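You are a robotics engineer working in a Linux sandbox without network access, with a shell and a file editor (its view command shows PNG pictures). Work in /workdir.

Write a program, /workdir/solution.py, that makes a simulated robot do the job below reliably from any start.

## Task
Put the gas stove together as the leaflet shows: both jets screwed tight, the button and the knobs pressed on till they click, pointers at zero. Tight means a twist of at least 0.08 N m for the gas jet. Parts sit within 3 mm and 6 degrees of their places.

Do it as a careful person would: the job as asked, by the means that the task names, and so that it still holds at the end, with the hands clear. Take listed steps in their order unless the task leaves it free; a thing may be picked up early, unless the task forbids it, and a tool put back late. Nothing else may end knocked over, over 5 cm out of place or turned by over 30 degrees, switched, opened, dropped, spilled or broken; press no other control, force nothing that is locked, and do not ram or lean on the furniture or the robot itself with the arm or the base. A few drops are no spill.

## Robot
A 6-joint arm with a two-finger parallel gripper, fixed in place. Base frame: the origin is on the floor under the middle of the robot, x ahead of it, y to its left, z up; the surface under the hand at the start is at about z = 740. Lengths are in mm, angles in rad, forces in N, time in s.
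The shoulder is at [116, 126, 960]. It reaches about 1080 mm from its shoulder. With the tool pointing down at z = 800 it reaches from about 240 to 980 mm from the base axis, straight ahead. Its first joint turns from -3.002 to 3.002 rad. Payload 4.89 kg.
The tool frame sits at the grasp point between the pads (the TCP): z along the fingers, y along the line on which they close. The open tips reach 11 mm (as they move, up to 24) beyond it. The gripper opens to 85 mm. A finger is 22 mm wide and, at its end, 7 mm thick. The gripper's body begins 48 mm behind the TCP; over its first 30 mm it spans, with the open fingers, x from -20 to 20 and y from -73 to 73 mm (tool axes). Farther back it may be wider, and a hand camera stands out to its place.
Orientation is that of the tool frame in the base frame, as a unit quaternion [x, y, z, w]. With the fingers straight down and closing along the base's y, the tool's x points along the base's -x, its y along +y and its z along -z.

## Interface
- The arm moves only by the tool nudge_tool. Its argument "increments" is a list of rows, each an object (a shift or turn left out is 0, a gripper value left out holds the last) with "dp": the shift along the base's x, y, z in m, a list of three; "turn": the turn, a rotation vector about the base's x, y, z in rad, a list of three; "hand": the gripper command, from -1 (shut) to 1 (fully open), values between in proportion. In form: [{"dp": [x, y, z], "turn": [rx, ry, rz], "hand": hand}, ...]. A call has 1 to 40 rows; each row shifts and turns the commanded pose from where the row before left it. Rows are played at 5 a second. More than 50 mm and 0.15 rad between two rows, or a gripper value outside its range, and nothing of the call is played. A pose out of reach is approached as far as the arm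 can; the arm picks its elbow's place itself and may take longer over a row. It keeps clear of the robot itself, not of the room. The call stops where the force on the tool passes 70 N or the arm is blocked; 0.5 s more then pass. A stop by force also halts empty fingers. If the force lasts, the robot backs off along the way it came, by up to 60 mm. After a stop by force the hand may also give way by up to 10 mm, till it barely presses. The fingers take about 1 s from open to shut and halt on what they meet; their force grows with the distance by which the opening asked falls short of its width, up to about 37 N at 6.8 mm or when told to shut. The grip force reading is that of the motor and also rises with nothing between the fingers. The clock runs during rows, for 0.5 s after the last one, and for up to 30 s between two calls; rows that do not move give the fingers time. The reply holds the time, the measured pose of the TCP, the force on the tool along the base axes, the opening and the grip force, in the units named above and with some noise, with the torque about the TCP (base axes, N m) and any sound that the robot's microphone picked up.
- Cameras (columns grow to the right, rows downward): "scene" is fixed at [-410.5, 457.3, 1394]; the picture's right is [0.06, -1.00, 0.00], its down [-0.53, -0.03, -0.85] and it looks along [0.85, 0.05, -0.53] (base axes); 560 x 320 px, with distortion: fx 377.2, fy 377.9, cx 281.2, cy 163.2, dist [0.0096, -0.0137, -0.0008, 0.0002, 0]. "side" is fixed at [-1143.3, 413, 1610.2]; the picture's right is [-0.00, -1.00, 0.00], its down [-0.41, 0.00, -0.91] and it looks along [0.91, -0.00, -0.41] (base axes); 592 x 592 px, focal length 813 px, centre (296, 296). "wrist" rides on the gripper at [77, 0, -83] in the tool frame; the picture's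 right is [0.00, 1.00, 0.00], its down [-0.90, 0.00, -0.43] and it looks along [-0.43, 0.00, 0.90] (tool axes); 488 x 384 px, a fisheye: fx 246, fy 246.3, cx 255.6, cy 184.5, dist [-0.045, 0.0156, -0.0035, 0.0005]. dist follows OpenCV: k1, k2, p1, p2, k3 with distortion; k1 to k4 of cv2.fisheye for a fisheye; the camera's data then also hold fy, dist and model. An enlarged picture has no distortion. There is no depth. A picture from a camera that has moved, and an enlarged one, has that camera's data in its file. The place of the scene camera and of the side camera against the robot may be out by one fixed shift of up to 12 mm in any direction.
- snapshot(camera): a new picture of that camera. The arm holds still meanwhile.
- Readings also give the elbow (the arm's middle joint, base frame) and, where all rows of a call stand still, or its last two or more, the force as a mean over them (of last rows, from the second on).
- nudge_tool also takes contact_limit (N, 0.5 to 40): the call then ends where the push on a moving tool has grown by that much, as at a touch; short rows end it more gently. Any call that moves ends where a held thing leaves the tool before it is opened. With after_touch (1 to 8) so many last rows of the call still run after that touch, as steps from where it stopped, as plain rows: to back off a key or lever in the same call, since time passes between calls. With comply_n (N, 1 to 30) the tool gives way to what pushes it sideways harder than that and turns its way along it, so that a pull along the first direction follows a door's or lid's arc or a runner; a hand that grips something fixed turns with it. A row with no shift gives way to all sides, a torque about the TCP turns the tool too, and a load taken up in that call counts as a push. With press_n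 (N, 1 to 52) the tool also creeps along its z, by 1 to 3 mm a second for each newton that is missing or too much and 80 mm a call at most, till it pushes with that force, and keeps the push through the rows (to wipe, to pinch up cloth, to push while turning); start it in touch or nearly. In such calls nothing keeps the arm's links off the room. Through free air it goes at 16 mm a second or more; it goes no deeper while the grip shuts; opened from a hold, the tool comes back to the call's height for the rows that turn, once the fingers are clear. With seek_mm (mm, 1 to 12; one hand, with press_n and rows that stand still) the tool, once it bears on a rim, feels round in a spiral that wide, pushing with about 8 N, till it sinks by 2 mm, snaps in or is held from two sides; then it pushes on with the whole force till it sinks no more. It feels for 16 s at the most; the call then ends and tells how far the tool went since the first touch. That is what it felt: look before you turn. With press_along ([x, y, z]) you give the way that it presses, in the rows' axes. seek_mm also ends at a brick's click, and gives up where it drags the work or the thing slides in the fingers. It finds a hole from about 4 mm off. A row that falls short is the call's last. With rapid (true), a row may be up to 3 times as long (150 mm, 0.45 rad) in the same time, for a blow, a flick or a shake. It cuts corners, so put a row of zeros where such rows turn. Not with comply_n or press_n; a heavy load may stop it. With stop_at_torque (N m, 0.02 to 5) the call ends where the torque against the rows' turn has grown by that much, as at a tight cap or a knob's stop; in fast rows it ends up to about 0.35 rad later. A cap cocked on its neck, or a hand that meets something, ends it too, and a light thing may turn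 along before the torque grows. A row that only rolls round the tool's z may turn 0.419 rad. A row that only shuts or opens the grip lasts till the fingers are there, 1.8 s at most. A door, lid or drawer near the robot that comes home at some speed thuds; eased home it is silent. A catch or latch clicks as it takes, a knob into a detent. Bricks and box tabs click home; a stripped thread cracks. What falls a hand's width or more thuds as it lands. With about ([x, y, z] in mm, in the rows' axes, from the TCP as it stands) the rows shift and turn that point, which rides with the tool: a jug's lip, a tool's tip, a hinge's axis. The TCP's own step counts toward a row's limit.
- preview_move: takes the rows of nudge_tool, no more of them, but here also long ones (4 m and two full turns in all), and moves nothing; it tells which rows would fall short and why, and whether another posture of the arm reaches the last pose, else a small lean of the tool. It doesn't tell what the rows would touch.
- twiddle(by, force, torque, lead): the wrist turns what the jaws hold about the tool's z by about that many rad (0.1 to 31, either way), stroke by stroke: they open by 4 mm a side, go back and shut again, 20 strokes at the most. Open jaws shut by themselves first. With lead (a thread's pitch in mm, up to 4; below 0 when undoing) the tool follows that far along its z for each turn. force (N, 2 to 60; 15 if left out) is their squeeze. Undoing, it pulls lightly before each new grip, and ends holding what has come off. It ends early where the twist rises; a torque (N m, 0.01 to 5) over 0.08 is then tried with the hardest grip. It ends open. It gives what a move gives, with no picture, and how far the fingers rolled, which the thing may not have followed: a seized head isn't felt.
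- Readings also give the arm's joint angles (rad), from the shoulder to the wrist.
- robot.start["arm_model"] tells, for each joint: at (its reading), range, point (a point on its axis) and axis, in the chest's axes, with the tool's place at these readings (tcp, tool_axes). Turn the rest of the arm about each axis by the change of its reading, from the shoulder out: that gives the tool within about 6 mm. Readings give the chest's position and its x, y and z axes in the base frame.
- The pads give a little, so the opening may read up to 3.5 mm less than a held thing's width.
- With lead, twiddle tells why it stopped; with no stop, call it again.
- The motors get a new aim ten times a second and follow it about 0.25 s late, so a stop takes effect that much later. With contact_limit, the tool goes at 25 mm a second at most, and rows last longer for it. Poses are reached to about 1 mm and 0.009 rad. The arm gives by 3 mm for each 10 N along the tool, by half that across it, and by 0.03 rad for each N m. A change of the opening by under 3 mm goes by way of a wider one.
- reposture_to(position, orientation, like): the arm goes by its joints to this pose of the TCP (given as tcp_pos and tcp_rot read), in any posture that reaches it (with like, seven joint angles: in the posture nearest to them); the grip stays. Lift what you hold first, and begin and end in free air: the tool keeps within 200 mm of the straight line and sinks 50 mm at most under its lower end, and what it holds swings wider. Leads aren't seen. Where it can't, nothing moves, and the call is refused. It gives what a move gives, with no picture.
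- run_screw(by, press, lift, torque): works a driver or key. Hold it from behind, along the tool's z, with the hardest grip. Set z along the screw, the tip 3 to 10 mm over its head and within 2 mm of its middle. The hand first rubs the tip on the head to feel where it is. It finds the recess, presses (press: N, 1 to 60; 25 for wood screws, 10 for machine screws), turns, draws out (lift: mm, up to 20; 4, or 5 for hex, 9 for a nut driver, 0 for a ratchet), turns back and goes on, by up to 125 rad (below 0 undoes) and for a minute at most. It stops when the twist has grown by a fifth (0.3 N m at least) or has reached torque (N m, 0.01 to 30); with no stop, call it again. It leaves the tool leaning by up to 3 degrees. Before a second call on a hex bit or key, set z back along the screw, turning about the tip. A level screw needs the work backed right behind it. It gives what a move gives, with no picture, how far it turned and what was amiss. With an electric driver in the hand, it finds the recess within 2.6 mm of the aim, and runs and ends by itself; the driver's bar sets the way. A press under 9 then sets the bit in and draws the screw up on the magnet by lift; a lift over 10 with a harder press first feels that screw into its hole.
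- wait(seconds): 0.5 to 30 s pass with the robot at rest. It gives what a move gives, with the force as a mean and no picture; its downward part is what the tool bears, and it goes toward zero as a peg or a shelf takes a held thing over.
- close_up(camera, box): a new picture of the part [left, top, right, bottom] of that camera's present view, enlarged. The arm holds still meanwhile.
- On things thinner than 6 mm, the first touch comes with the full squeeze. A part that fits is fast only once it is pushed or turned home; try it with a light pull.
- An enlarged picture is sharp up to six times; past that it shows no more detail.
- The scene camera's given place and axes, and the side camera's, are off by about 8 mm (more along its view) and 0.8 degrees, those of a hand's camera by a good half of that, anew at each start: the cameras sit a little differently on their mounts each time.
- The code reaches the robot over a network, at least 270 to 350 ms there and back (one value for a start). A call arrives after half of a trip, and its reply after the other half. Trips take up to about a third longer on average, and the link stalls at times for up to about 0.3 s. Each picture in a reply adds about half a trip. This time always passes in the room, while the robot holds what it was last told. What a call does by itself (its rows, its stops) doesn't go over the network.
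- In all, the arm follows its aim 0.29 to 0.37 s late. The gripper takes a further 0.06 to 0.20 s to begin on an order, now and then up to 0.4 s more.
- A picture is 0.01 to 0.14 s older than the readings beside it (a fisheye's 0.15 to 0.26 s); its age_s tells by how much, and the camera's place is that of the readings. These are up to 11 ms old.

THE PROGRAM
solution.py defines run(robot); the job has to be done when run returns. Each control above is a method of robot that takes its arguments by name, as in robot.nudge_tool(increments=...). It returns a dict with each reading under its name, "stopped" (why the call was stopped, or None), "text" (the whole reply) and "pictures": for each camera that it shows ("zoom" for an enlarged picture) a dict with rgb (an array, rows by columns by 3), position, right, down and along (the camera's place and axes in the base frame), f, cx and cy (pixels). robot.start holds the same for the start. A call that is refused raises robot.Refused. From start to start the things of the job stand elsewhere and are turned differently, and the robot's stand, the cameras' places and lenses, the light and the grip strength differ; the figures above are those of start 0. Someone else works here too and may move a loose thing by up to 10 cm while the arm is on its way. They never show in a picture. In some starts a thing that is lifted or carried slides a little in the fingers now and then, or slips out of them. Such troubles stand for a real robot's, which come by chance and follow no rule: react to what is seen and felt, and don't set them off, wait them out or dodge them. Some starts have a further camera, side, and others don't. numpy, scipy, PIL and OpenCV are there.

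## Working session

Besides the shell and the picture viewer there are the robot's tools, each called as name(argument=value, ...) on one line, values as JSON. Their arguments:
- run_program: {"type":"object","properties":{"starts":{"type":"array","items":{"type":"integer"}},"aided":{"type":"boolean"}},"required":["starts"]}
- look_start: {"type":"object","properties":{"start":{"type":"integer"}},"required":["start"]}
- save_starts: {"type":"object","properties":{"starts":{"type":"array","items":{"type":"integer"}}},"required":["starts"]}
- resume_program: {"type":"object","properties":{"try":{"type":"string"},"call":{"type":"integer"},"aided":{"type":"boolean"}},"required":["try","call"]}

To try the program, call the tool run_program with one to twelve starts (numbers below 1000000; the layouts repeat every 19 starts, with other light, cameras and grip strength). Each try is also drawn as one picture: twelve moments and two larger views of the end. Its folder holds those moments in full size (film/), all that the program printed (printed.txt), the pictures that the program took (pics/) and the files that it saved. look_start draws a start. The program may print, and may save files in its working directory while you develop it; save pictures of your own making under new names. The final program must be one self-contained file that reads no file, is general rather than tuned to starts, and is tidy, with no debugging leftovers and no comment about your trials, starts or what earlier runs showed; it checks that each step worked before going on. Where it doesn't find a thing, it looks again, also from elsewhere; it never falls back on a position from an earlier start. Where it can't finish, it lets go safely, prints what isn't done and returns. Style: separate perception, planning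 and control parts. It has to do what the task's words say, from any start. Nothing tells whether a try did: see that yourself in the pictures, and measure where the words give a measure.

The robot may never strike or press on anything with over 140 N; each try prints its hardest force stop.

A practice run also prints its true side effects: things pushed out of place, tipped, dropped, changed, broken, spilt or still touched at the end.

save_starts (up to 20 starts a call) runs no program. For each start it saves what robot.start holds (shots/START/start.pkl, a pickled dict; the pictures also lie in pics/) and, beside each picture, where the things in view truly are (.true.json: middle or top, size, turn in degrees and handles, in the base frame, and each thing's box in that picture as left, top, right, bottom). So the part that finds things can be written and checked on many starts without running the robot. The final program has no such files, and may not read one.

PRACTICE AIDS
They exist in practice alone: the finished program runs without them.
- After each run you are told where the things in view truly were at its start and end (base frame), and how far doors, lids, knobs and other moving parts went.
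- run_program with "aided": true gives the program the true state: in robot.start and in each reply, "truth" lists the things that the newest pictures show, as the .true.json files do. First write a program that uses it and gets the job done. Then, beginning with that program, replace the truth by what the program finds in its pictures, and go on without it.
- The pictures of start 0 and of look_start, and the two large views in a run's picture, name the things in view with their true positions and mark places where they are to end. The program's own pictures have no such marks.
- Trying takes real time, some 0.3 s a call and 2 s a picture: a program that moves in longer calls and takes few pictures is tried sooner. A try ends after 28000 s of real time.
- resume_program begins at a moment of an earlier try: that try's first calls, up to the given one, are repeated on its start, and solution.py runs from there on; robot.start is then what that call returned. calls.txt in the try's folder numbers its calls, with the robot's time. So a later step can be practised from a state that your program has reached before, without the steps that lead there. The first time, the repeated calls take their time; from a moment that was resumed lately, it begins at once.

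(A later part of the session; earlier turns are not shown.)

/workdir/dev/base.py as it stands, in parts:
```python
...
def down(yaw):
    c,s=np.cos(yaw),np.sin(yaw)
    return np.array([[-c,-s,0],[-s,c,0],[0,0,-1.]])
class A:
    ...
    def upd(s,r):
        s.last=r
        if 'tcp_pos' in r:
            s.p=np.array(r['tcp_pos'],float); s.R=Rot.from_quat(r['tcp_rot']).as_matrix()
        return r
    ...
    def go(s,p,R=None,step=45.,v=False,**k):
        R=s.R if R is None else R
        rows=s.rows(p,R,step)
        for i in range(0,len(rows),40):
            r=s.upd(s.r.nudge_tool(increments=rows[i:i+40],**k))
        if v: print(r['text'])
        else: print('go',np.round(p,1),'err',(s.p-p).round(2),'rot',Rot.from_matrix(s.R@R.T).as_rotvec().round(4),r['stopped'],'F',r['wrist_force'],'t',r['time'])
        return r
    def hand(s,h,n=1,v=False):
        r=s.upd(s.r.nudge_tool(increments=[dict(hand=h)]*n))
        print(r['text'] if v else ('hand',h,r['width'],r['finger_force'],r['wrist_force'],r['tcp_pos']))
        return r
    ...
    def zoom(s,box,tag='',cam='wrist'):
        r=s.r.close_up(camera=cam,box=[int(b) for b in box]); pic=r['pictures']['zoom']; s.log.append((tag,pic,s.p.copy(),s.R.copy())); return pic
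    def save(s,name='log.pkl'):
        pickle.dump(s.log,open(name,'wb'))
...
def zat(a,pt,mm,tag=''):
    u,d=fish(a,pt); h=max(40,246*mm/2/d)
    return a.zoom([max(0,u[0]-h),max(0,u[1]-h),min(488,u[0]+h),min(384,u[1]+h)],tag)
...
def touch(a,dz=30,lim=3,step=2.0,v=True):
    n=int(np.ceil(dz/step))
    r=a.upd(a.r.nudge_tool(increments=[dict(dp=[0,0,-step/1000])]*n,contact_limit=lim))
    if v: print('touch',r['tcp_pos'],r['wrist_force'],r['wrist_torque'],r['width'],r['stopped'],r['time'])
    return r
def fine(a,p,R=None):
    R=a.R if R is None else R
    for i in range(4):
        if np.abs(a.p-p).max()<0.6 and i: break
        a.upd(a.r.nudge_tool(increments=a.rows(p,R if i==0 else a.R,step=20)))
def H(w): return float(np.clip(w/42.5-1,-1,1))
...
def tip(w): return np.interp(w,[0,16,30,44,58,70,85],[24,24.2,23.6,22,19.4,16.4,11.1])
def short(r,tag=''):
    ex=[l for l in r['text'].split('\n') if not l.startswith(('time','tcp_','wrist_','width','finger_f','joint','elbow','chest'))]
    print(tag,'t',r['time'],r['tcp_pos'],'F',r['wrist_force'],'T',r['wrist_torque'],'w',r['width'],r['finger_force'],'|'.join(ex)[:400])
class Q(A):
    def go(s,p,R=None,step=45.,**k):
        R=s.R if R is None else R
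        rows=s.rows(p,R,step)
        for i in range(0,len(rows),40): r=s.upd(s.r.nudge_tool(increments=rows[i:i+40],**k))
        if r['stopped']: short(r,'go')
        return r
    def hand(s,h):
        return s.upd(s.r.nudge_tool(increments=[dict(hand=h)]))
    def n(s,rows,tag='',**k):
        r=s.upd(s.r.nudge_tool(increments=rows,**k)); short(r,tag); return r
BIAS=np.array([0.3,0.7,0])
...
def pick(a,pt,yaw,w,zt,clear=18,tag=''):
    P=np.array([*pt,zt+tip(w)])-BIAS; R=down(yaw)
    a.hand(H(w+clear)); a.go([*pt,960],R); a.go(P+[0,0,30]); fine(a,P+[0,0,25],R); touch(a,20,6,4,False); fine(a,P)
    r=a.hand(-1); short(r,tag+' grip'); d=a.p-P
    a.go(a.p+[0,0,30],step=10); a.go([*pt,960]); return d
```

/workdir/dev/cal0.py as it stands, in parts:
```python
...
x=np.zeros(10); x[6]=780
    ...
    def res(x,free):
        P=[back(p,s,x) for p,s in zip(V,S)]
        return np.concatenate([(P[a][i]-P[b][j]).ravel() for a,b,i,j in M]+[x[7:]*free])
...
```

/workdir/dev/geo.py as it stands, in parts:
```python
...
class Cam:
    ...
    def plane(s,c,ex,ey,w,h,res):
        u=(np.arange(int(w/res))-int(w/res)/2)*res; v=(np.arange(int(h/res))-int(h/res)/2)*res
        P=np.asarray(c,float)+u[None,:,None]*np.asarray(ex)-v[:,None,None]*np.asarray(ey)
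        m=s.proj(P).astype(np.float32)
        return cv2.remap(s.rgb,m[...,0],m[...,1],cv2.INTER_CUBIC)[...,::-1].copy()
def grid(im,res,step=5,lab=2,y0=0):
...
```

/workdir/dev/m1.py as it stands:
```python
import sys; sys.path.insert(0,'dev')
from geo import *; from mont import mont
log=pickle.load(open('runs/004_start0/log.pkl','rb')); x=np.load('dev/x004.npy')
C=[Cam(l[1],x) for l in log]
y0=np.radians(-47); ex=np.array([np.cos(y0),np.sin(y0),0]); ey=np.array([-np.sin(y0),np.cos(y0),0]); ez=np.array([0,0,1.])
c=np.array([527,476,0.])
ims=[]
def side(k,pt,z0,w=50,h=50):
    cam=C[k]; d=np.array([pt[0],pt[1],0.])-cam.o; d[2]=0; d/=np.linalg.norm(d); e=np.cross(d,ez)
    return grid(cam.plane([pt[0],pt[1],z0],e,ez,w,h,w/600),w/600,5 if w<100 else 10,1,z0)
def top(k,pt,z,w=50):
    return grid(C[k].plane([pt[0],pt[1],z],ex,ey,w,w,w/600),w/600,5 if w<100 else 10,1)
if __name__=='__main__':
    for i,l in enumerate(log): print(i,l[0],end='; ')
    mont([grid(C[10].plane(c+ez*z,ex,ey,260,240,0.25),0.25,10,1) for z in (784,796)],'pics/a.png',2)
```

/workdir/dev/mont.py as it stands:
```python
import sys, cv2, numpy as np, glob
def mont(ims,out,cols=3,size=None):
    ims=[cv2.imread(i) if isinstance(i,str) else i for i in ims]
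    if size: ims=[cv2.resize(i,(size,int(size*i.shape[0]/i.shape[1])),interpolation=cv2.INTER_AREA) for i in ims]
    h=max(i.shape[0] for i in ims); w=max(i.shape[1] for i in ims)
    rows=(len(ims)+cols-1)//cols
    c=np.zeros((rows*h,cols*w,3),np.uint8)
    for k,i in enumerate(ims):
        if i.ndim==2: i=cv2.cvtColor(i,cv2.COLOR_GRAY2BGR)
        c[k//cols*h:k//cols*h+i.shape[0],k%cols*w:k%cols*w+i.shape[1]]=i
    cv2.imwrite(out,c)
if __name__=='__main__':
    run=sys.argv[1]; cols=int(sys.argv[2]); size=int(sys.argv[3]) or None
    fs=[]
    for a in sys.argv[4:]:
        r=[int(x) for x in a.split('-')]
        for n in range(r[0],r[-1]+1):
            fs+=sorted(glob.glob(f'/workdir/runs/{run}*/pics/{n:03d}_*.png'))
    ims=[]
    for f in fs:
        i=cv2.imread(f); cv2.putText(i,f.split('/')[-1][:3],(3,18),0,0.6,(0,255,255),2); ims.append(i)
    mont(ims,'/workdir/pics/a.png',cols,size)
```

View /workdir/pics/a.png

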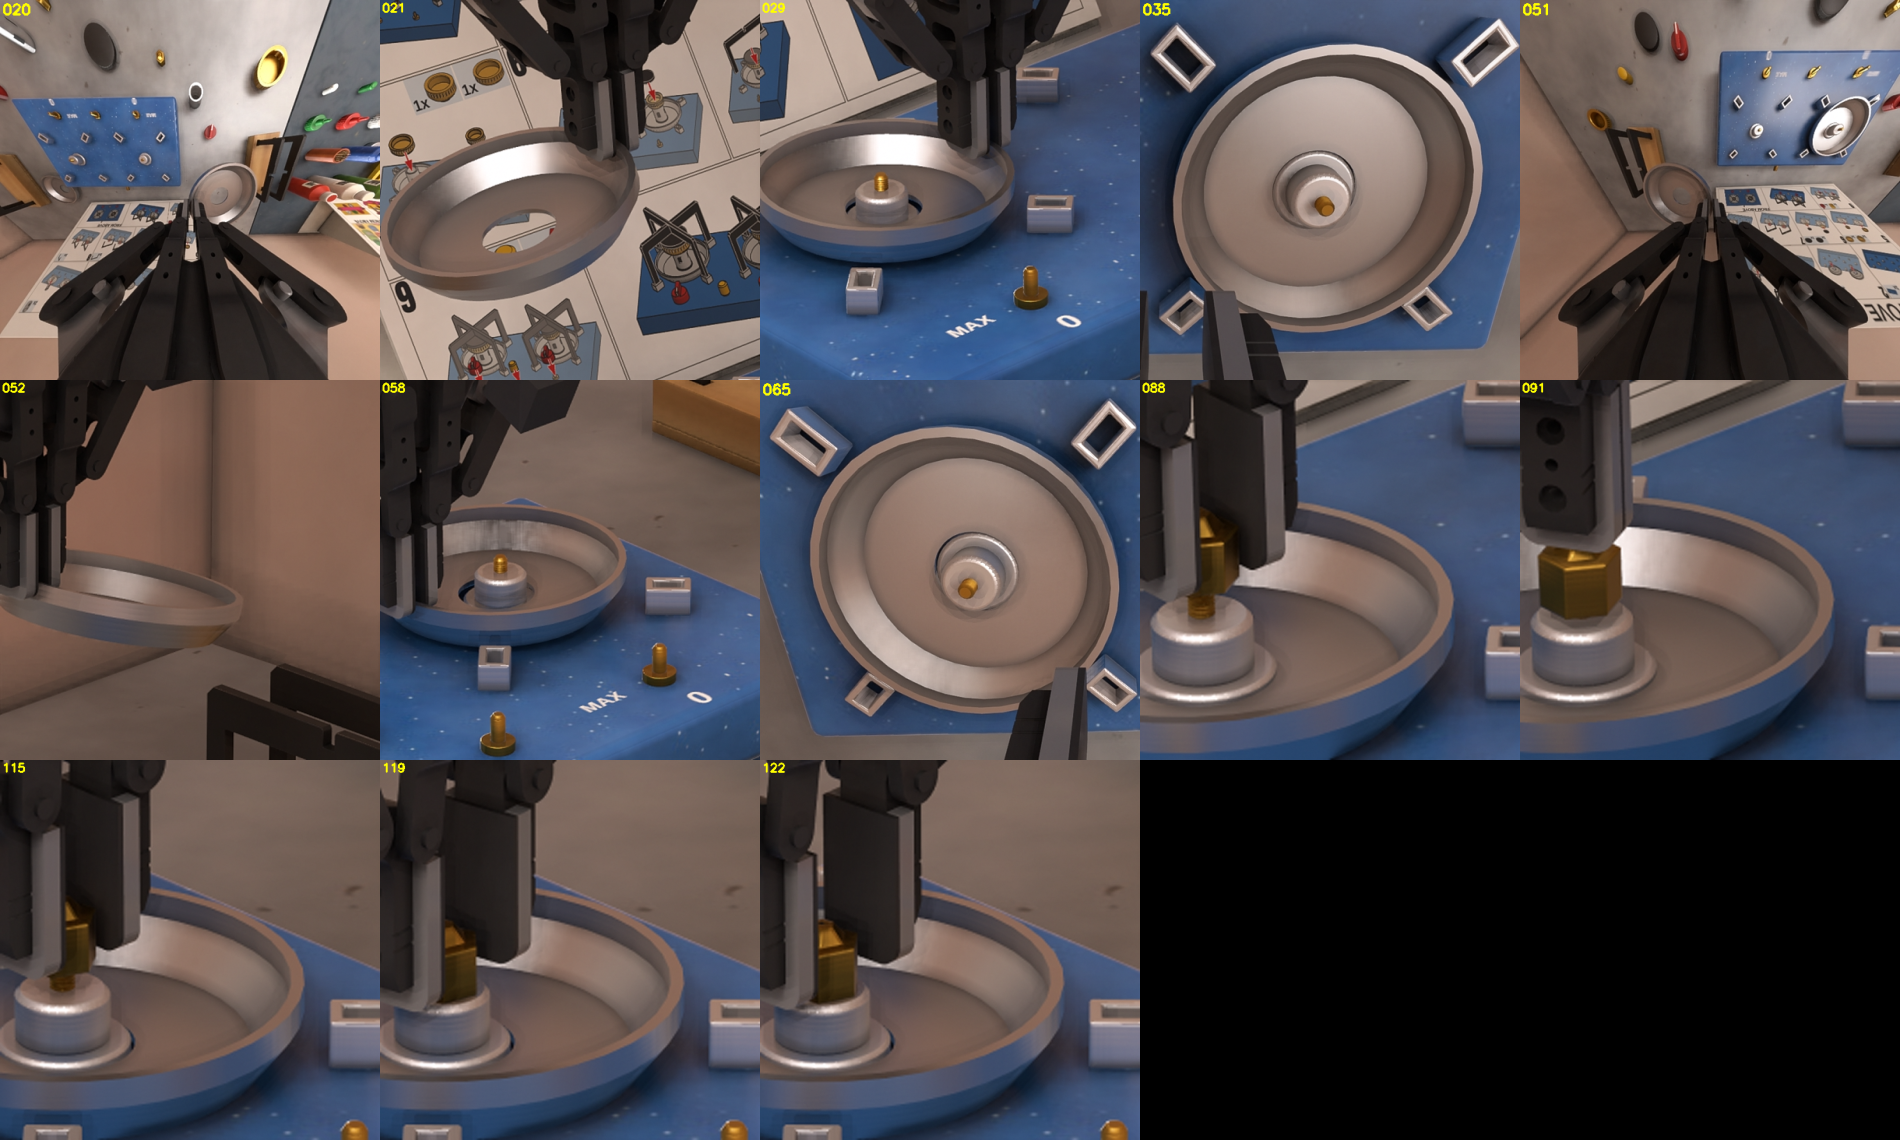

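```bash
cd /workdir; cat >> dev/cal0.py <<'E'
x[7:]=0; x[6]=786.1
def res2(y): return res(np.r_[y,786.1,0,0,0],0)
r=least_squares(res2,x[:6],loss='soft_l1',f_scale=0.3,x_scale='jac'); print('fixed',r.x,np.sqrt(np.mean(r.fun**2))); np.save('dev/x004.npy',r.x)
for k in (0.5,-0.5):
  for V_ in V: V_['cx']+=k; V_['cy']+=k
  r=least_squares(res2,x[:6],loss='soft_l1',f_scale=0.3,x_scale='jac'); print(k,'fixed',r.x,np.sqrt(np.mean(r.fun**2)))
  r=least_squares(res,x,args=(1e5,),loss='soft_l1',f_scale=0.3,x_scale='jac'); print(k,'free',r.x[:7],np.sqrt(np.mean(r.fun**2)))
  for V_ in V: V_['cx']-=k; V_['cy']-=k
E
python3 dev/cal0.py | tail -12
cat > dev/m3.py <<'E'
from m1 import *
log=pickle.load(open('runs/006_start0/log.pkl','rb')); C6=[Cam(l[1],x) for l in log]
S=lambda u,v,z: c+ex*u+ey*v+ez*z
ims=[grid(C6[1].plane(S(280,-140,764),ex,ey,100,100,1/6),1/6,10,1),grid(C[32].plane([740,130,760],np.array([1.,0,0]),np.array([0,1.,0]),60,60,.1),.1,5,1),grid(C[30].plane([389,709,759],ex,ey,120,120,.2),.2,10,1)]
mont(ims,'pics/a.png',3)
E
python3 dev/m3.py
```

```text
10 [0.14 0.34] [0.09 0.09]
11 [0.36 0.09] [0.1  0.08]
fixed [-4.87333313e-01  4.55314734e+00  3.50691002e+00  4.18857022e-03
 -3.61247105e-03  2.55634411e-04] 0.3168681416973052
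0.5 fixed [-1.81667906e-01  4.86226507e+00  3.42427930e+00  4.37337677e-03
 -4.37513207e-03  2.54083884e-03] 0.3195126033844192
0.5 free [-1.54896160e-01  3.99338884e+00  5.54648724e+00  4.70155559e-03
 -5.22539335e-03  5.77513752e-03  7.84061549e+02] 0.1711295639603111
-0.5 fixed [-7.93688890e-01  4.24738292e+00  3.58984559e+00  4.01166756e-03
 -2.85783517e-03 -1.99902695e-03] 0.31672370952421336
-0.5 free [-7.53422233e-01  3.39011849e+00  5.70415114e+00  4.36871678e-03
 -3.88017307e-03  1.81829406e-03  7.84074129e+02] 0.1674384631068754
```

View /workdir/pics/a.png

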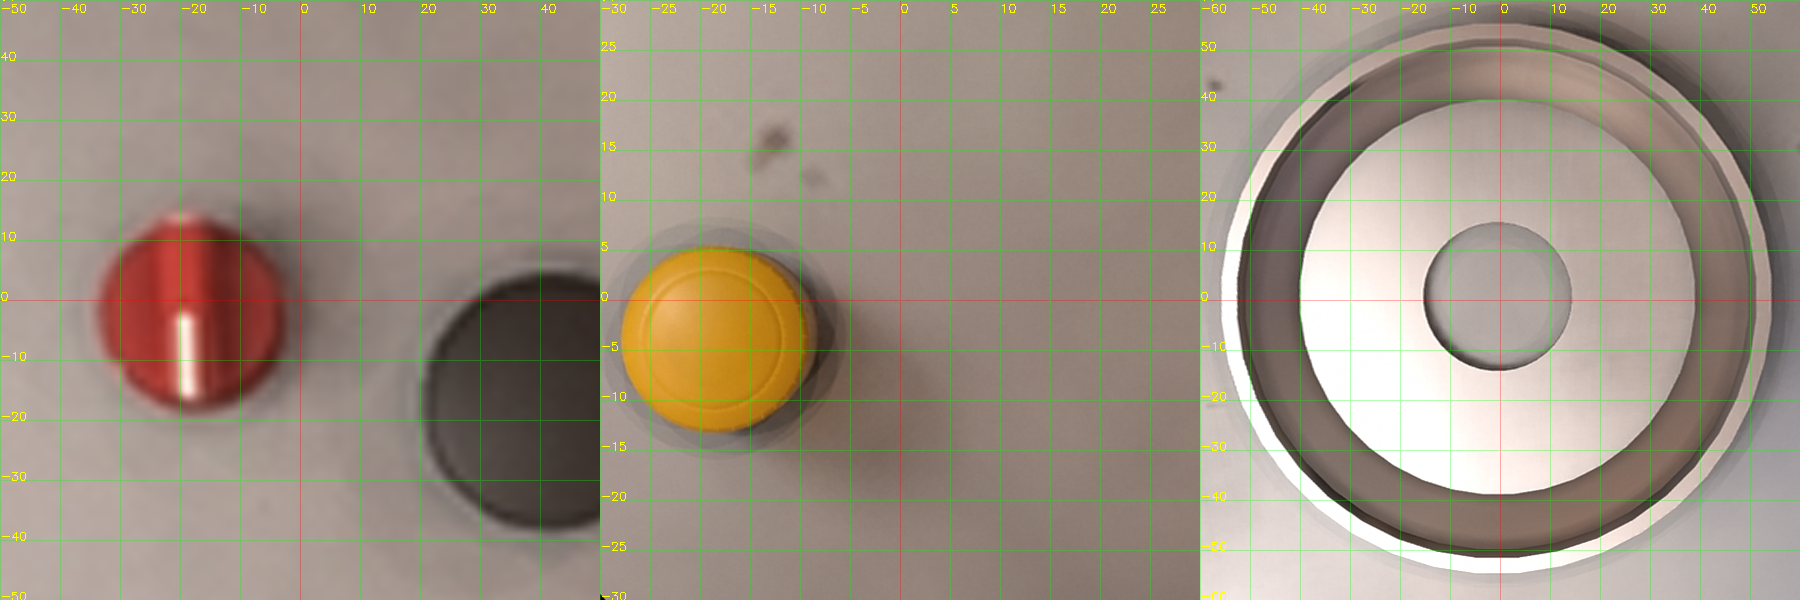

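```bash
cd /workdir && cat >> dev/base.py <<'E'
SIDE=dict(position=np.array([-1143.3,413.,1610.2]),right=[-0.0008,-1.0,0.0],down=[-0.4131,0.0003,-0.9107],along=[0.9107,-0.0007,-0.4131],f=813.3,cx=296.,cy=296.)
def ext(a,cam,pt,mm,tag=''):
    p=SIDE; v=np.array([p['right'],p['down'],p['along']])@(np.array(pt)-p['position'])
    u=np.array([p['cx'],p['cy']])+p['f']*v[:2]/v[2]; h=p['f']*mm/2/v[2]
    return a.zoom([u[0]-h,u[1]-h,u[0]+h,u[1]+h],tag,'side')
def place(a,P,yaw,lead,w,force=6,tag='',clear=14,look=False):
    a.go([*P[:2],1000 if lead>50 else 960],down(yaw)); a.go(P+[0,0,lead+15]); fine(a,P+[0,0,lead+4],down(yaw)); print(tag,(a.p-P).round(1))
    short(touch(a,lead+7,3,1.5,False),'touch'); print((a.p-P).round(1))
    if a.p[2]-P[2]>1.2 or force>6:
        a.n([{}]*3,'seek',press_n=force,seek_mm=3); print((a.p-P).round(1))
    if look: ext(a,'side',P-[0,0,30],120)
    a.hand(H(w+clear)); a.go(a.p+[0,0,40],step=10); a.go([*P[:2],960])
E
cat > dev/e6.py <<'E'
def run(robot):
    a=Q(robot)
    a.hand(H(30)); P=S(-90,0,802+4+3+24.1); a.go([*P[:2],900],down(y0)); a.go(P+[0,0,25]); fine(a,P+[0,0,20]); touch(a,20,3,2,False); fine(a,P)
    for k in range(4):
        r=a.upd(robot.twiddle(by=31,force=20,torque=0.15,lead=1.0)); short(r,'twiddle'); print((a.p-P).round(1))
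        if r['stopped']: break
    a.hand(H(32)); a.go(a.p+[0,0,30],step=10); a.hand(-1); short(touch(a,25,3,1.5,False),'jet top'); a.go([*P[:2],900],down(y0))
    a.go(S(90,0,860)); short(touch(a,25,3,1.5,False),'jet top'); a.go(S(90,0,900))
    for u,c in ((-90,[286,556]),(90,[459,230])):
        d=pick(a,c,y0,30,762,16,'tube')
        place(a,S(u,0,790+22+tip(30))+d,y0,30,30,tag='tube')
    for u,c,w in ((-90,[146,642],58),(90,[844,115],44)):
        d=pick(a,c,y0,w,752,16,'crown')
        place(a,S(u,0,822+12+tip(w))+d,y0,9,w,tag='crown')
    for u,c,w in ((-90,[362,356],58),(90,[633,134],44)):
        d=pick(a,c,y0,w,746.5,16,'cap')
        place(a,S(u,0,840+6.5+tip(w))+d,y0,8,w,tag='cap',look=True)
    for u,c,yw,t in ((-90,[286,800],50,45),(90,[837,279],42,45),(-90,[255,825],50,135),(90,[864,249],42,135)):
        P=np.array([*c,826+24.1])-BIAS; R=down(np.radians(yw))
        a.hand(H(22)); a.go([*c,960],R); a.go(P+[0,0,30]); fine(a,P+[0,0,25],R); touch(a,20,6,4,False); fine(a,P)
        r=a.hand(-1); short(r,'bar grip'); d=a.p-P
        a.go(a.p+[0,0,30],step=10); a.go([*c,1030])
        ty=y0-np.pi/2+np.radians(t); d=down(ty)@R.T@d
        P=S(u,0,786+80+24.1)+d; a.go([*P[:2],1030],down(ty)); a.go(P+[0,0,60])
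        fine(a,P+[0,0,18],down(ty)); print('bar',(a.p-P).round(1))
        short(touch(a,22,4,1.5,False),'touch'); print((a.p-P).round(1))
        a.n([{}]*3,'seek',press_n=8,seek_mm=3); print((a.p-P).round(1)); ext(a,'side',P-[0,0,60],190)
        a.hand(H(22)); a.go(a.p+[0,0,40],step=10); a.go([*P[:2],1000])
    c0=np.array([527,476,0.])
    for u,c,yw,w,zt,tag in ((0,[721.4,126.1],y0,19,748,'button'),(-90,[307,634],np.radians(37),8,756,'knob'),(90,(c0+ex*261.3-ey*142)[:2],np.radians(45),8,756,'knob')):
        d=pick(a,c,yw,w,zt,16,tag)
        P=S(u,-95,790+zt-740+24.1)+d
        a.go([*P[:2],960],down(y0)); a.go(P+[0,0,30]); fine(a,P+[0,0,16],down(y0)); print(tag,(a.p-P).round(1))
        short(touch(a,19,3,1.5,False),'touch'); print((a.p-P).round(1))
        a.n([{}]*3,'seek',press_n=8,seek_mm=3); print((a.p-P).round(1))
        for f in (15,25,35):
            a.n([{}]*8,'press',press_n=f); print((a.p-P).round(1))
        ext(a,'side',P-[0,0,30],100)
        a.hand(H(w+14)); a.go(a.p+[0,0,40],step=10); a.go([*P[:2],960])
    a.go(S(0,-30,1050)); zat(a,S(0,-30,800),380); ext(a,'side',S(0,0,820),380)
E
cat dev/base.py dev/e6.py > solution.py
```

```text
(no output)
```

resume_program(try="007_start0", call=100)

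```text
start 0: the program ran to its end; ended at 876 s after 317 calls; force stops 0; side effects: none; picture: runs/008_start0/film.png
truly, at the start (base frame, mm): gas stove body middle [527.0, 476.0, 775.0], turned -47.0 degrees; drip dish middle [389.0, 709.0, 749.0], turned -42.0 degrees; mixer tube middle [286.0, 556.0, 760.0], turned 157.0 degrees; large flame crown middle [146.0, 642.0, 752.0], turned 115.0 degrees; large burner cap middle [362.0, 356.0, 747.0], turned -82.0 degrees; lower pan bar middle [286.0, 800.0, 793.0], turned 50.0 degrees; upper pan bar middle [255.0, 825.0, 793.0], turned 50.0 degrees; drip dish middle [788.0, 374.0, 749.0], turned -46.0 degrees; mixer tube middle [459.0, 230.0, 760.0], turned 89.0 degrees; small flame crown middle [844.0, 115.0, 752.0], turned -178.0 degrees; small burner cap middle [633.0, 134.0, 747.0], turned -33.0 degrees; lower pan bar middle [837.0, 279.0, 793.0], turned 42.0 degrees; upper pan bar middle [864.0, 249.0, 793.0], turned 42.0 degrees; gas jet middle [288.0, 455.0, 748.0], turned 13.0 degrees; stove knob middle [307.0, 634.0, 753.0], turned -53.0 degrees; gas jet middle [378.0, 252.0, 748.0], turned 139.0 degrees
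truly, at the end (base frame, mm): gas stove body middle [527.0, 476.0, 775.0], turned -47.0 degrees; drip dish middle [475.0, 551.0, 795.0], turned -41.0 degrees; mixer tube middle [475.0, 551.0, 811.0], turned 156.0 degrees; large flame crown middle [475.0, 552.0, 835.0], turned 115.0 degrees; large burner cap middle [475.0, 552.0, 848.0], turned -84.0 degrees; lower pan bar middle [476.0, 554.0, 833.0], turned -2.0 degrees; upper pan bar middle [475.0, 552.0, 842.0], turned 88.0 degrees; drip dish middle [599.0, 419.0, 795.0], turned -47.0 degrees; mixer tube middle [598.0, 420.0, 811.0], turned 88.0 degrees; small flame crown middle [597.0, 420.0, 835.0], turned -178.0 degrees; small burner cap middle [598.0, 419.0, 848.0], turned -34.0 degrees; lower pan bar middle [599.0, 420.0, 834.0], turned -2.0 degrees; upper pan bar middle [599.0, 420.0, 834.0], turned 88.0 degrees; gas jet middle [494.0, 521.0, 798.0], turned -152.0 degrees; stove knob middle [406.0, 486.0, 803.0], turned -47.0 degrees; gas jet middle [568.0, 427.0, 798.0], turned 24.0 degrees
-0.16, 0.03, 0.0] w 0.2 29.8 mean force: [-4.03, -5.56, 23.57]
[-2.9  1.7  3.7]
press t 763.4 [464.1, 422.3, 825.3] F [-5.4, -6.3, 32.9] T [-0.23, 0.06, -0.05] w 0.2 30.1 mean force: [-6.85, -7.01, 33.63]
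[-2.9  1.7  3.7]
knob grip t 788.4 [306.5, 632.8, 779.9] F [-0.6, 0.2, 1.5] T [0.05, -0.02, 0.02] w 7.9 36.7 mean force: [-0.27, 0.15, 0.02]
knob [ 0.5  0.4 16. ]
touch t 801.2 [407.1, 486.6, 841.8] F [-0.3, 0.0, -0.3] T [0.04, 0.03, 0.03] w 7.9 36.9 stopped in row 5: the force on the tool changed by as much as was asked; the commanded pose now lies on the row's line, as far along as the tool got
[ 1.4  0.4 11.9]
seek t 807.0 [404.9, 485.1, 830.2] F [0.4, 1.0, 0.4] T [0.02, -0.08, 0.0] w 7.9 37.1 mean force: [-0.23, 0.16, 6.2]|the tool went since the first touch: [-2.1, -1.6, -11.4]|heard: snap|stopped in row 3: it sank and bears again, or is held from two sides; the commanded pose is now the measured one
[-0.8 -1.1  0.3]
press t 809.7 [404.9, 485.1, 830.2] F [-2.5, -2.9, 16.6] T [-0.11, 0.12, 0.03] w 7.9 36.9 mean force: [-2.38, -2.1, 14.23]
[-0.8 -1.1  0.3]
press t 812.4 [404.9, 485.1, 830.2] F [-4.2, -2.9, 24.1] T [-0.18, 0.19, 0.01] w 7.9 36.7 mean force: [-4.09, -3.74, 23.69]
[-0.8 -1.1  0.3]
press t 815.1 [404.9, 485.1, 830.2] F [-6.5, -5.1, 35.6] T [-0.18, 0.18, -0.03] w 7.9 37.1 mean force: [-6.08, -5.59, 33.79]
[-0.8 -1.1  0.3]
knob grip t 841.3 [600.3, 187.7, 780.7] F [0.2, 0.5, 0.4] T [-0.02, -0.01, 0.02] w 7.9 36.4 mean force: [-0.01, -0.02, 0.23]
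knob [-0.1  0.2 16.1]
touch t 852.3 [528.4, 355.5, 842.0] F [-0.3, -0.5, -0.5] T [0.0, 0.0, -0.03] w 7.9 36.8 stopped in row 6: the force on the tool changed by as much as was asked; the commanded pose now lies on the row's line, as far along as the tool got
[ 0.1  0.2 11.3]
seek t 857.7 [527.2, 353.5, 830.5] F [0.5, 0.0, 0.8] T [0.0, -0.01, -0.02] w 7.9 37.0 mean force: [-0.44, -0.79, 6.0]|the tool went since the first touch: [-1.0, -2.4, -11.3]|heard: snap|stopped in row 3: it sank and bears again, or is held from two sides; the commanded pose is now the measured one
[-1.1 -1.8 -0.2]
press t 860.4 [527.2, 353.5, 830.5] F [-2.8, -1.7, 15.5] T [-0.05, 0.14, 0.02] w 7.9 36.3 mean force: [-3.19, -1.76, 14.26]
[-1.1 -1.8 -0.2]
press t 863.1 [527.2, 353.5, 830.5] F [-5.5, -3.2, 23.4] T [-0.09, 0.18, 0.01] w 7.9 36.4 mean force: [-5.19, -2.56, 23.62]
[-1.1 -1.8 -0.2]
press t 865.7 [527.1, 353.4, 830.5] F [-8.2, -4.7, 35.6] T [-0.08, 0.22, 0.0] w 7.9 36.4 mean force: [-7.92, -4.06, 33.88]
[-1.2 -1.9 -0.2]
```

```bash
cd /workdir; ls runs; cat runs/008*/printed.txt | sed 's/; the commanded pose[^|]*//; s/the force on the tool changed by as much as was asked/FORCE/';  python3 dev/mont.py 008 4 480 1-900; tail -1 runs/008*/calls.txt
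```

```text
002_start0
003_start0
004_start0
005_start0
006_start0
007_start0
008_start0
twiddle t 237.0 [475.9, 551.8, 833.8] F [0.2, -0.2, 0.1] T [0.02, -0.01, 0.01] w 0.0 28.7 mean force: [-0.39, 0.32, 1.22]|fingers rolled: 0.0|strokes: 0|stopped: the grip shut on nothing
[0.3 0.5 0.7]
jet top t 246.9 [476.0, 552.6, 838.3] F [-0.5, 0.6, 0.2] T [0.02, -0.03, -0.02] w 0.1 29.4 
jet top t 255.0 [599.3, 418.3, 835.2] F [-0.3, 0.1, -0.9] T [-0.02, -0.02, 0.0] w 0.1 29.5 
tube grip t 273.4 [285.3, 555.4, 785.2] F [-1.0, -0.3, 0.2] T [0.01, -0.01, 0.01] w 29.3 37.1 mean force: [-0.01, 0.06, -0.03]
tube [-0.5 -0.4 34. ]
touch t 290.3 [474.5, 550.7, 836.4] F [0.1, -1.6, -0.2] T [0.0, -0.02, -0.05] w 29.3 37.1 stopped in row 24: FORCE
[-0.7 -0.7  1.2]
tube grip t 315.1 [458.4, 229.1, 785.4] F [-0.2, 0.2, 0.7] T [0.02, 0.02, -0.02] w 29.7 37.1 mean force: [-0.15, -0.09, 0.11]
tube [ 0.3 -0.2 33.8]
touch t 330.8 [598.0, 418.5, 836.4] F [0.4, 1.4, 1.2] T [0.01, -0.01, 0.03] w 29.7 36.9 stopped in row 25: FORCE
[ 0.3 -0.6  1. ]
crown grip t 354.5 [145.7, 641.4, 771.4] F [0.7, 0.7, -0.2] T [0.02, 0.01, 0.01] w 56.1 36.2 mean force: [0.12, -0.1, 0.34]
crown [ 0.4  0.3 12.5]
touch t 369.0 [476.0, 551.3, 855.5] F [0.2, 0.0, -1.4] T [-0.04, 0.03, 0.0] w 56.1 36.2 stopped in row 10: FORCE
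[ 0.4 -0.1  2.1]
seek t 386.7 [473.7, 552.7, 854.6] F [3.8, -11.3, 5.1] T [-0.49, -0.06, -0.03] w 56.1 34.2 mean force: [-0.48, -0.82, 3.7]|the tool went since the first touch: [-2.4, 0.8, -0.2]
[-1.9  1.3  1.2]
crown grip t 409.6 [843.7, 114.7, 773.7] F [0.1, -0.2, 0.2] T [-0.04, 0.04, 0.03] w 43.1 35.6 mean force: [-0.01, -0.06, -0.15]
crown [ 0.   0.6 13. ]
touch t 424.6 [597.0, 420.1, 856.7] F [0.8, -0.5, 0.1] T [0.06, 0.0, 0.04] w 43.1 35.8 stopped in row 11: FORCE
[-1.   0.4  1. ]
cap grip t 446.9 [361.8, 355.7, 765.7] F [0.3, -0.8, -0.2] T [0.05, -0.02, 0.01] w 57.1 36.0 mean force: [0.01, 0.09, 0.35]
cap [ 0.3  0.5 11.8]
touch t 457.7 [477.0, 552.3, 872.3] F [-0.3, -0.2, -0.5] T [0.01, 0.0, -0.04] w 57.1 36.6 stopped in row 7: FORCE
[1.3 0.6 6.6]
seek t 475.5 [475.8, 553.1, 866.8] F [0.4, -3.4, 3.8] T [-0.12, -0.07, 0.02] w 57.1 34.9 mean force: [-0.85, -1.07, 3.63]|the tool went since the first touch: [-1.9, 0.9, -4.8]
[0.1 1.4 1.1]
cap grip t 503.4 [632.7, 133.1, 768.9] F [1.1, -0.5, 0.4] T [0.02, -0.02, 0.03] w 42.8 36.2 mean force: [0.11, -0.12, 0.22]
cap [-0.1  0.2 11.9]
touch t 516.4 [597.1, 418.9, 870.0] F [-0.3, 0.5, 0.6] T [-0.03, -0.01, -0.01] w 42.8 36.6 stopped in row 10: FORCE
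[-0.9 -0.2  1.1]
bar grip t 536.8 [285.9, 799.4, 849.5] F [-0.5, 0.1, -0.2] T [-0.05, -0.02, -0.03] w 6.2 36.4 mean force: [0.07, -0.2, -0.09]
bar [-0.5 -0.4 17.4]
touch t 552.2 [475.8, 551.2, 900.6] F [-0.3, 0.1, -2.2] T [-0.01, 0.0, 0.0] w 6.2 35.8 stopped in row 7: FORCE
[ 0.  -0.  11.1]
seek t 559.6 [474.2, 549.2, 889.9] F [1.8, 0.4, -0.6] T [0.07, -0.06, -0.03] w 6.2 36.7 mean force: [-1.46, 0.17, 4.83]|the tool went since the first touch: [-1.5, -1.4, 0.2]|stopped in row 3: it sank and bears again, or is held from two sides
[-1.6 -2.   0.4]
bar grip t 578.1 [837.0, 277.8, 850.4] F [-0.1, 0.8, -0.4] T [0.0, -0.01, 0.0] w 6.0 36.0 mean force: [-0.18, 0.0, -0.17]
bar [-0.5 -0.3 17.7]
touch t 593.6 [597.9, 419.2, 901.5] F [1.2, -0.4, -2.1] T [0.01, -0.01, 0.01] w 6.0 36.4 stopped in row 8: FORCE
[ 0.1  0.4 11.1]
seek t 602.3 [596.4, 417.9, 890.5] F [0.6, 0.2, -1.4] T [0.05, -0.07, -0.05] w 6.0 36.7 mean force: [0.59, -0.01, 4.97]|the tool went since the first touch: [-0.8, -1.6, 0.2]|stopped in row 3: it sank and bears again, or is held from two sides
[-1.4 -0.9  0.1]
bar grip t 623.8 [254.8, 824.3, 850.6] F [-0.7, -0.1, -0.5] T [0.03, 0.01, 0.02] w 5.8 36.2 mean force: [-0.05, 0.38, 0.15]
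bar [-0.5 -0.4 17.9]
touch t 637.8 [474.9, 551.0, 905.1] F [-0.2, -0.3, -2.4] T [0.01, -0.01, 0.04] w 5.8 36.3 stopped in row 5: FORCE
[-0.7 -0.4 14.5]
seek t 655.4 [476.0, 551.3, 905.3] F [-5.4, 0.6, 6.2] T [0.03, 0.17, 0.12] w 5.8 36.1 mean force: [-0.91, -0.46, 6.04]|the tool went since the first touch: [1.2, 0.0, 0.2]
[ 0.4 -0.1 14.7]
bar grip t 681.0 [863.5, 248.3, 849.7] F [-0.2, -0.1, -0.3] T [-0.02, -0.02, 0.06] w 6.1 36.4 mean force: [0.13, -0.03, 0.22]
bar [-0.4  0.3 17.5]
touch t 693.4 [597.6, 418.6, 905.3] F [1.5, -0.3, -2.5] T [-0.02, -0.04, 0.02] w 6.1 37.0 stopped in row 5: FORCE
[-0.2 -0.6 15.6]
seek t 702.9 [599.8, 423.1, 905.3] F [-1.3, 0.8, 0.6] T [0.01, 0.05, -0.03] w 6.1 37.0 mean force: [1.42, 0.11, 5.83]|the tool went since the first touch: [2.4, 4.3, 0.0]|stopped in row 3: it sank and bears again, or is held from two sides
[ 2.   3.9 15.6]
button grip t 722.5 [721.0, 125.3, 771.6] F [-0.6, 1.0, -0.4] T [0.01, 0.0, 0.01] w 0.2 29.9 mean force: [0.0, 0.1, -0.06]
button [-0.5 -0.  15.7]
touch t 737.4 [465.9, 420.6, 825.3] F [-1.0, -0.3, 0.3] T [0.01, 0.0, 0.01] w 0.2 29.6 stopped in row 10: FORCE
[-1.1 -0.   3.7]
seek t 755.2 [464.2, 422.3, 825.4] F [0.7, -3.7, 9.4] T [-0.1, -0.03, 0.0] w 0.2 30.5 mean force: [0.2, -2.9, 7.92]|the tool went since the first touch: [-2.0, 1.4, 0.0]
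[-2.8  1.7  3.8]
press t 757.9 [464.2, 422.3, 825.3] F [-2.1, -5.4, 16.9] T [-0.12, -0.02, -0.01] w 0.2 30.6 mean force: [-0.92, -4.01, 14.27]
[-2.8  1.7  3.7]
press t 760.7 [464.1, 422.3, 825.3] F [-3.5, -6.1, 24.2] T [-0.16, 0.03, 0.0] w 0.2 29.8 mean force: [-4.03, -5.56, 23.57]
[-2.9  1.7  3.7]
press t 763.4 [464.1, 422.3, 825.3] F [-5.4, -6.3, 32.9] T [-0.23, 0.06, -0.05] w 0.2 30.1 mean force: [-6.85, -7.01, 33.63]
[-2.9  1.7  3.7]
knob grip t 788.4 [306.5, 632.8, 779.9] F [-0.6, 0.2, 1.5] T [0.05, -0.02, 0.02] w 7.9 36.7 mean force: [-0.27, 0.15, 0.02]
knob [ 0.5  0.4 16. ]
touch t 801.2 [407.1, 486.6, 841.8] F [-0.3, 0.0, -0.3] T [0.04, 0.03, 0.03] w 7.9 36.9 stopped in row 5: FORCE
[ 1.4  0.4 11.9]
seek t 807.0 [404.9, 485.1, 830.2] F [0.4, 1.0, 0.4] T [0.02, -0.08, 0.0] w 7.9 37.1 mean force: [-0.23, 0.16, 6.2]|the tool went since the first touch: [-2.1, -1.6, -11.4]|heard: snap|stopped in row 3: it sank and bears again, or is held from two sides
[-0.8 -1.1  0.3]
press t 809.7 [404.9, 485.1, 830.2] F [-2.5, -2.9, 16.6] T [-0.11, 0.12, 0.03] w 7.9 36.9 mean force: [-2.38, -2.1, 14.23]
[-0.8 -1.1  0.3]
press t 812.4 [404.9, 485.1, 830.2] F [-4.2, -2.9, 24.1] T [-0.18, 0.19, 0.01] w 7.9 36.7 mean force: [-4.09, -3.74, 23.69]
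[-0.8 -1.1  0.3]
press t 815.1 [404.9, 485.1, 830.2] F [-6.5, -5.1, 35.6] T [-0.18, 0.18, -0.03] w 7.9 37.1 mean force: [-6.08, -5.59, 33.79]
[-0.8 -1.1  0.3]
knob grip t 841.3 [600.3, 187.7, 780.7] F [0.2, 0.5, 0.4] T [-0.02, -0.01, 0.02] w 7.9 36.4 mean force: [-0.01, -0.02, 0.23]
knob [-0.1  0.2 16.1]
touch t 852.3 [528.4, 355.5, 842.0] F [-0.3, -0.5, -0.5] T [0.0, 0.0, -0.03] w 7.9 36.8 stopped in row 6: FORCE
[ 0.1  0.2 11.3]
seek t 857.7 [527.2, 353.5, 830.5] F [0.5, 0.0, 0.8] T [0.0, -0.01, -0.02] w 7.9 37.0 mean force: [-0.44, -0.79, 6.0]|the tool went since the first touch: [-1.0, -2.4, -11.3]|heard: snap|stopped in row 3: it sank and bears again, or is held from two sides
[-1.1 -1.8 -0.2]
press t 860.4 [527.2, 353.5, 830.5] F [-2.8, -1.7, 15.5] T [-0.05, 0.14, 0.02] w 7.9 36.3 mean force: [-3.19, -1.76, 14.26]
[-1.1 -1.8 -0.2]
press t 863.1 [527.2, 353.5, 830.5] F [-5.5, -3.2, 23.4] T [-0.09, 0.18, 0.01] w 7.9 36.4 mean force: [-5.19, -2.56, 23.62]
[-1.1 -1.8 -0.2]
press t 865.7 [527.1, 353.4, 830.5] F [-8.2, -4.7, 35.6] T [-0.08, 0.22, 0.0] w 7.9 36.4 mean force: [-7.92, -4.06, 33.88]
[-1.2 -1.9 -0.2]
417 875.2 s close_up
```

```bash
cd /workdir; ls runs/008*/pics/*.png | sed 's#.*/##' | tr '\n' ' '; sed -n '60,102p' runs/008*/calls.txt | tr '\n' ';'; echo; sed -n '60,102p' runs/007*/calls.txt | tr '\n' ';'; python3 dev/mont.py 008 4 480 100-900
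```

```text
260_zoom.png 286_zoom.png 309_zoom.png 332_zoom.png 355_zoom.png 380_zoom.png 406_zoom.png 434_zoom.png 461_zoom.png 466_zoom.png 467_zoom.png 60 104.0 s nudge_tool;61 105.9 s nudge_tool;62 107.6 s nudge_tool;63 109.2 s nudge_tool;64 111.4 s nudge_tool;65 113.0 s nudge_tool;66 114.4 s nudge_tool;67 115.4 s nudge_tool;68 118.1 s nudge_tool;69 118.6 s close_up;70 140.1 s twiddle;71 140.3 s close_up;72 142.4 s nudge_tool;73 144.3 s nudge_tool;74 146.2 s nudge_tool;75 147.5 s nudge_tool;76 150.0 s nudge_tool;77 151.7 s nudge_tool;78 153.0 s nudge_tool;79 154.3 s nudge_tool;80 155.6 s nudge_tool;81 156.8 s nudge_tool;82 158.9 s nudge_tool;83 160.0 s nudge_tool;84 161.9 s nudge_tool;85 163.5 s nudge_tool;86 165.4 s nudge_tool;87 167.9 s nudge_tool;88 169.5 s nudge_tool;89 170.6 s nudge_tool;90 171.9 s nudge_tool;91 174.9 s nudge_tool;92 175.3 s close_up;93 177.2 s nudge_tool;94 210.6 s twiddle;95 210.7 s close_up;96 213.6 s twiddle;97 213.8 s close_up;98 215.8 s nudge_tool;99 217.7 s nudge_tool;100 219.3 s nudge_tool;101 221.3 s nudge_tool;102 223.4 s nudge_tool;
60 108.2 s nudge_tool;61 110.2 s nudge_tool;62 111.8 s nudge_tool;63 113.7 s nudge_tool;64 115.9 s nudge_tool;65 117.5 s nudge_tool;66 118.8 s nudge_tool;67 120.1 s nudge_tool;68 122.7 s nudge_tool;69 123.2 s close_up;70 156.3 s twiddle;71 156.8 s close_up;72 158.8 s nudge_tool;73 160.7 s nudge_tool;74 162.6 s nudge_tool;75 163.9 s nudge_tool;76 166.4 s nudge_tool;77 168.3 s nudge_tool;78 169.6 s nudge_tool;79 170.9 s nudge_tool;80 172.2 s nudge_tool;81 173.4 s nudge_tool;82 175.5 s nudge_tool;83 176.8 s nudge_tool;84 178.5 s nudge_tool;85 180.2 s nudge_tool;86 182.0 s nudge_tool;87 184.5 s nudge_tool;88 186.2 s nudge_tool;89 187.5 s nudge_tool;90 188.8 s nudge_tool;91 191.8 s nudge_tool;92 192.2 s close_up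;93 194.1 s nudge_tool;94 259.6 s twiddle;95 260.0 s close_up;96 281.6 s twiddle;97 281.9 s close_up;98 283.8 s nudge_tool;99 285.7 s nudge_tool;100 287.3 s nudge_tool;
```

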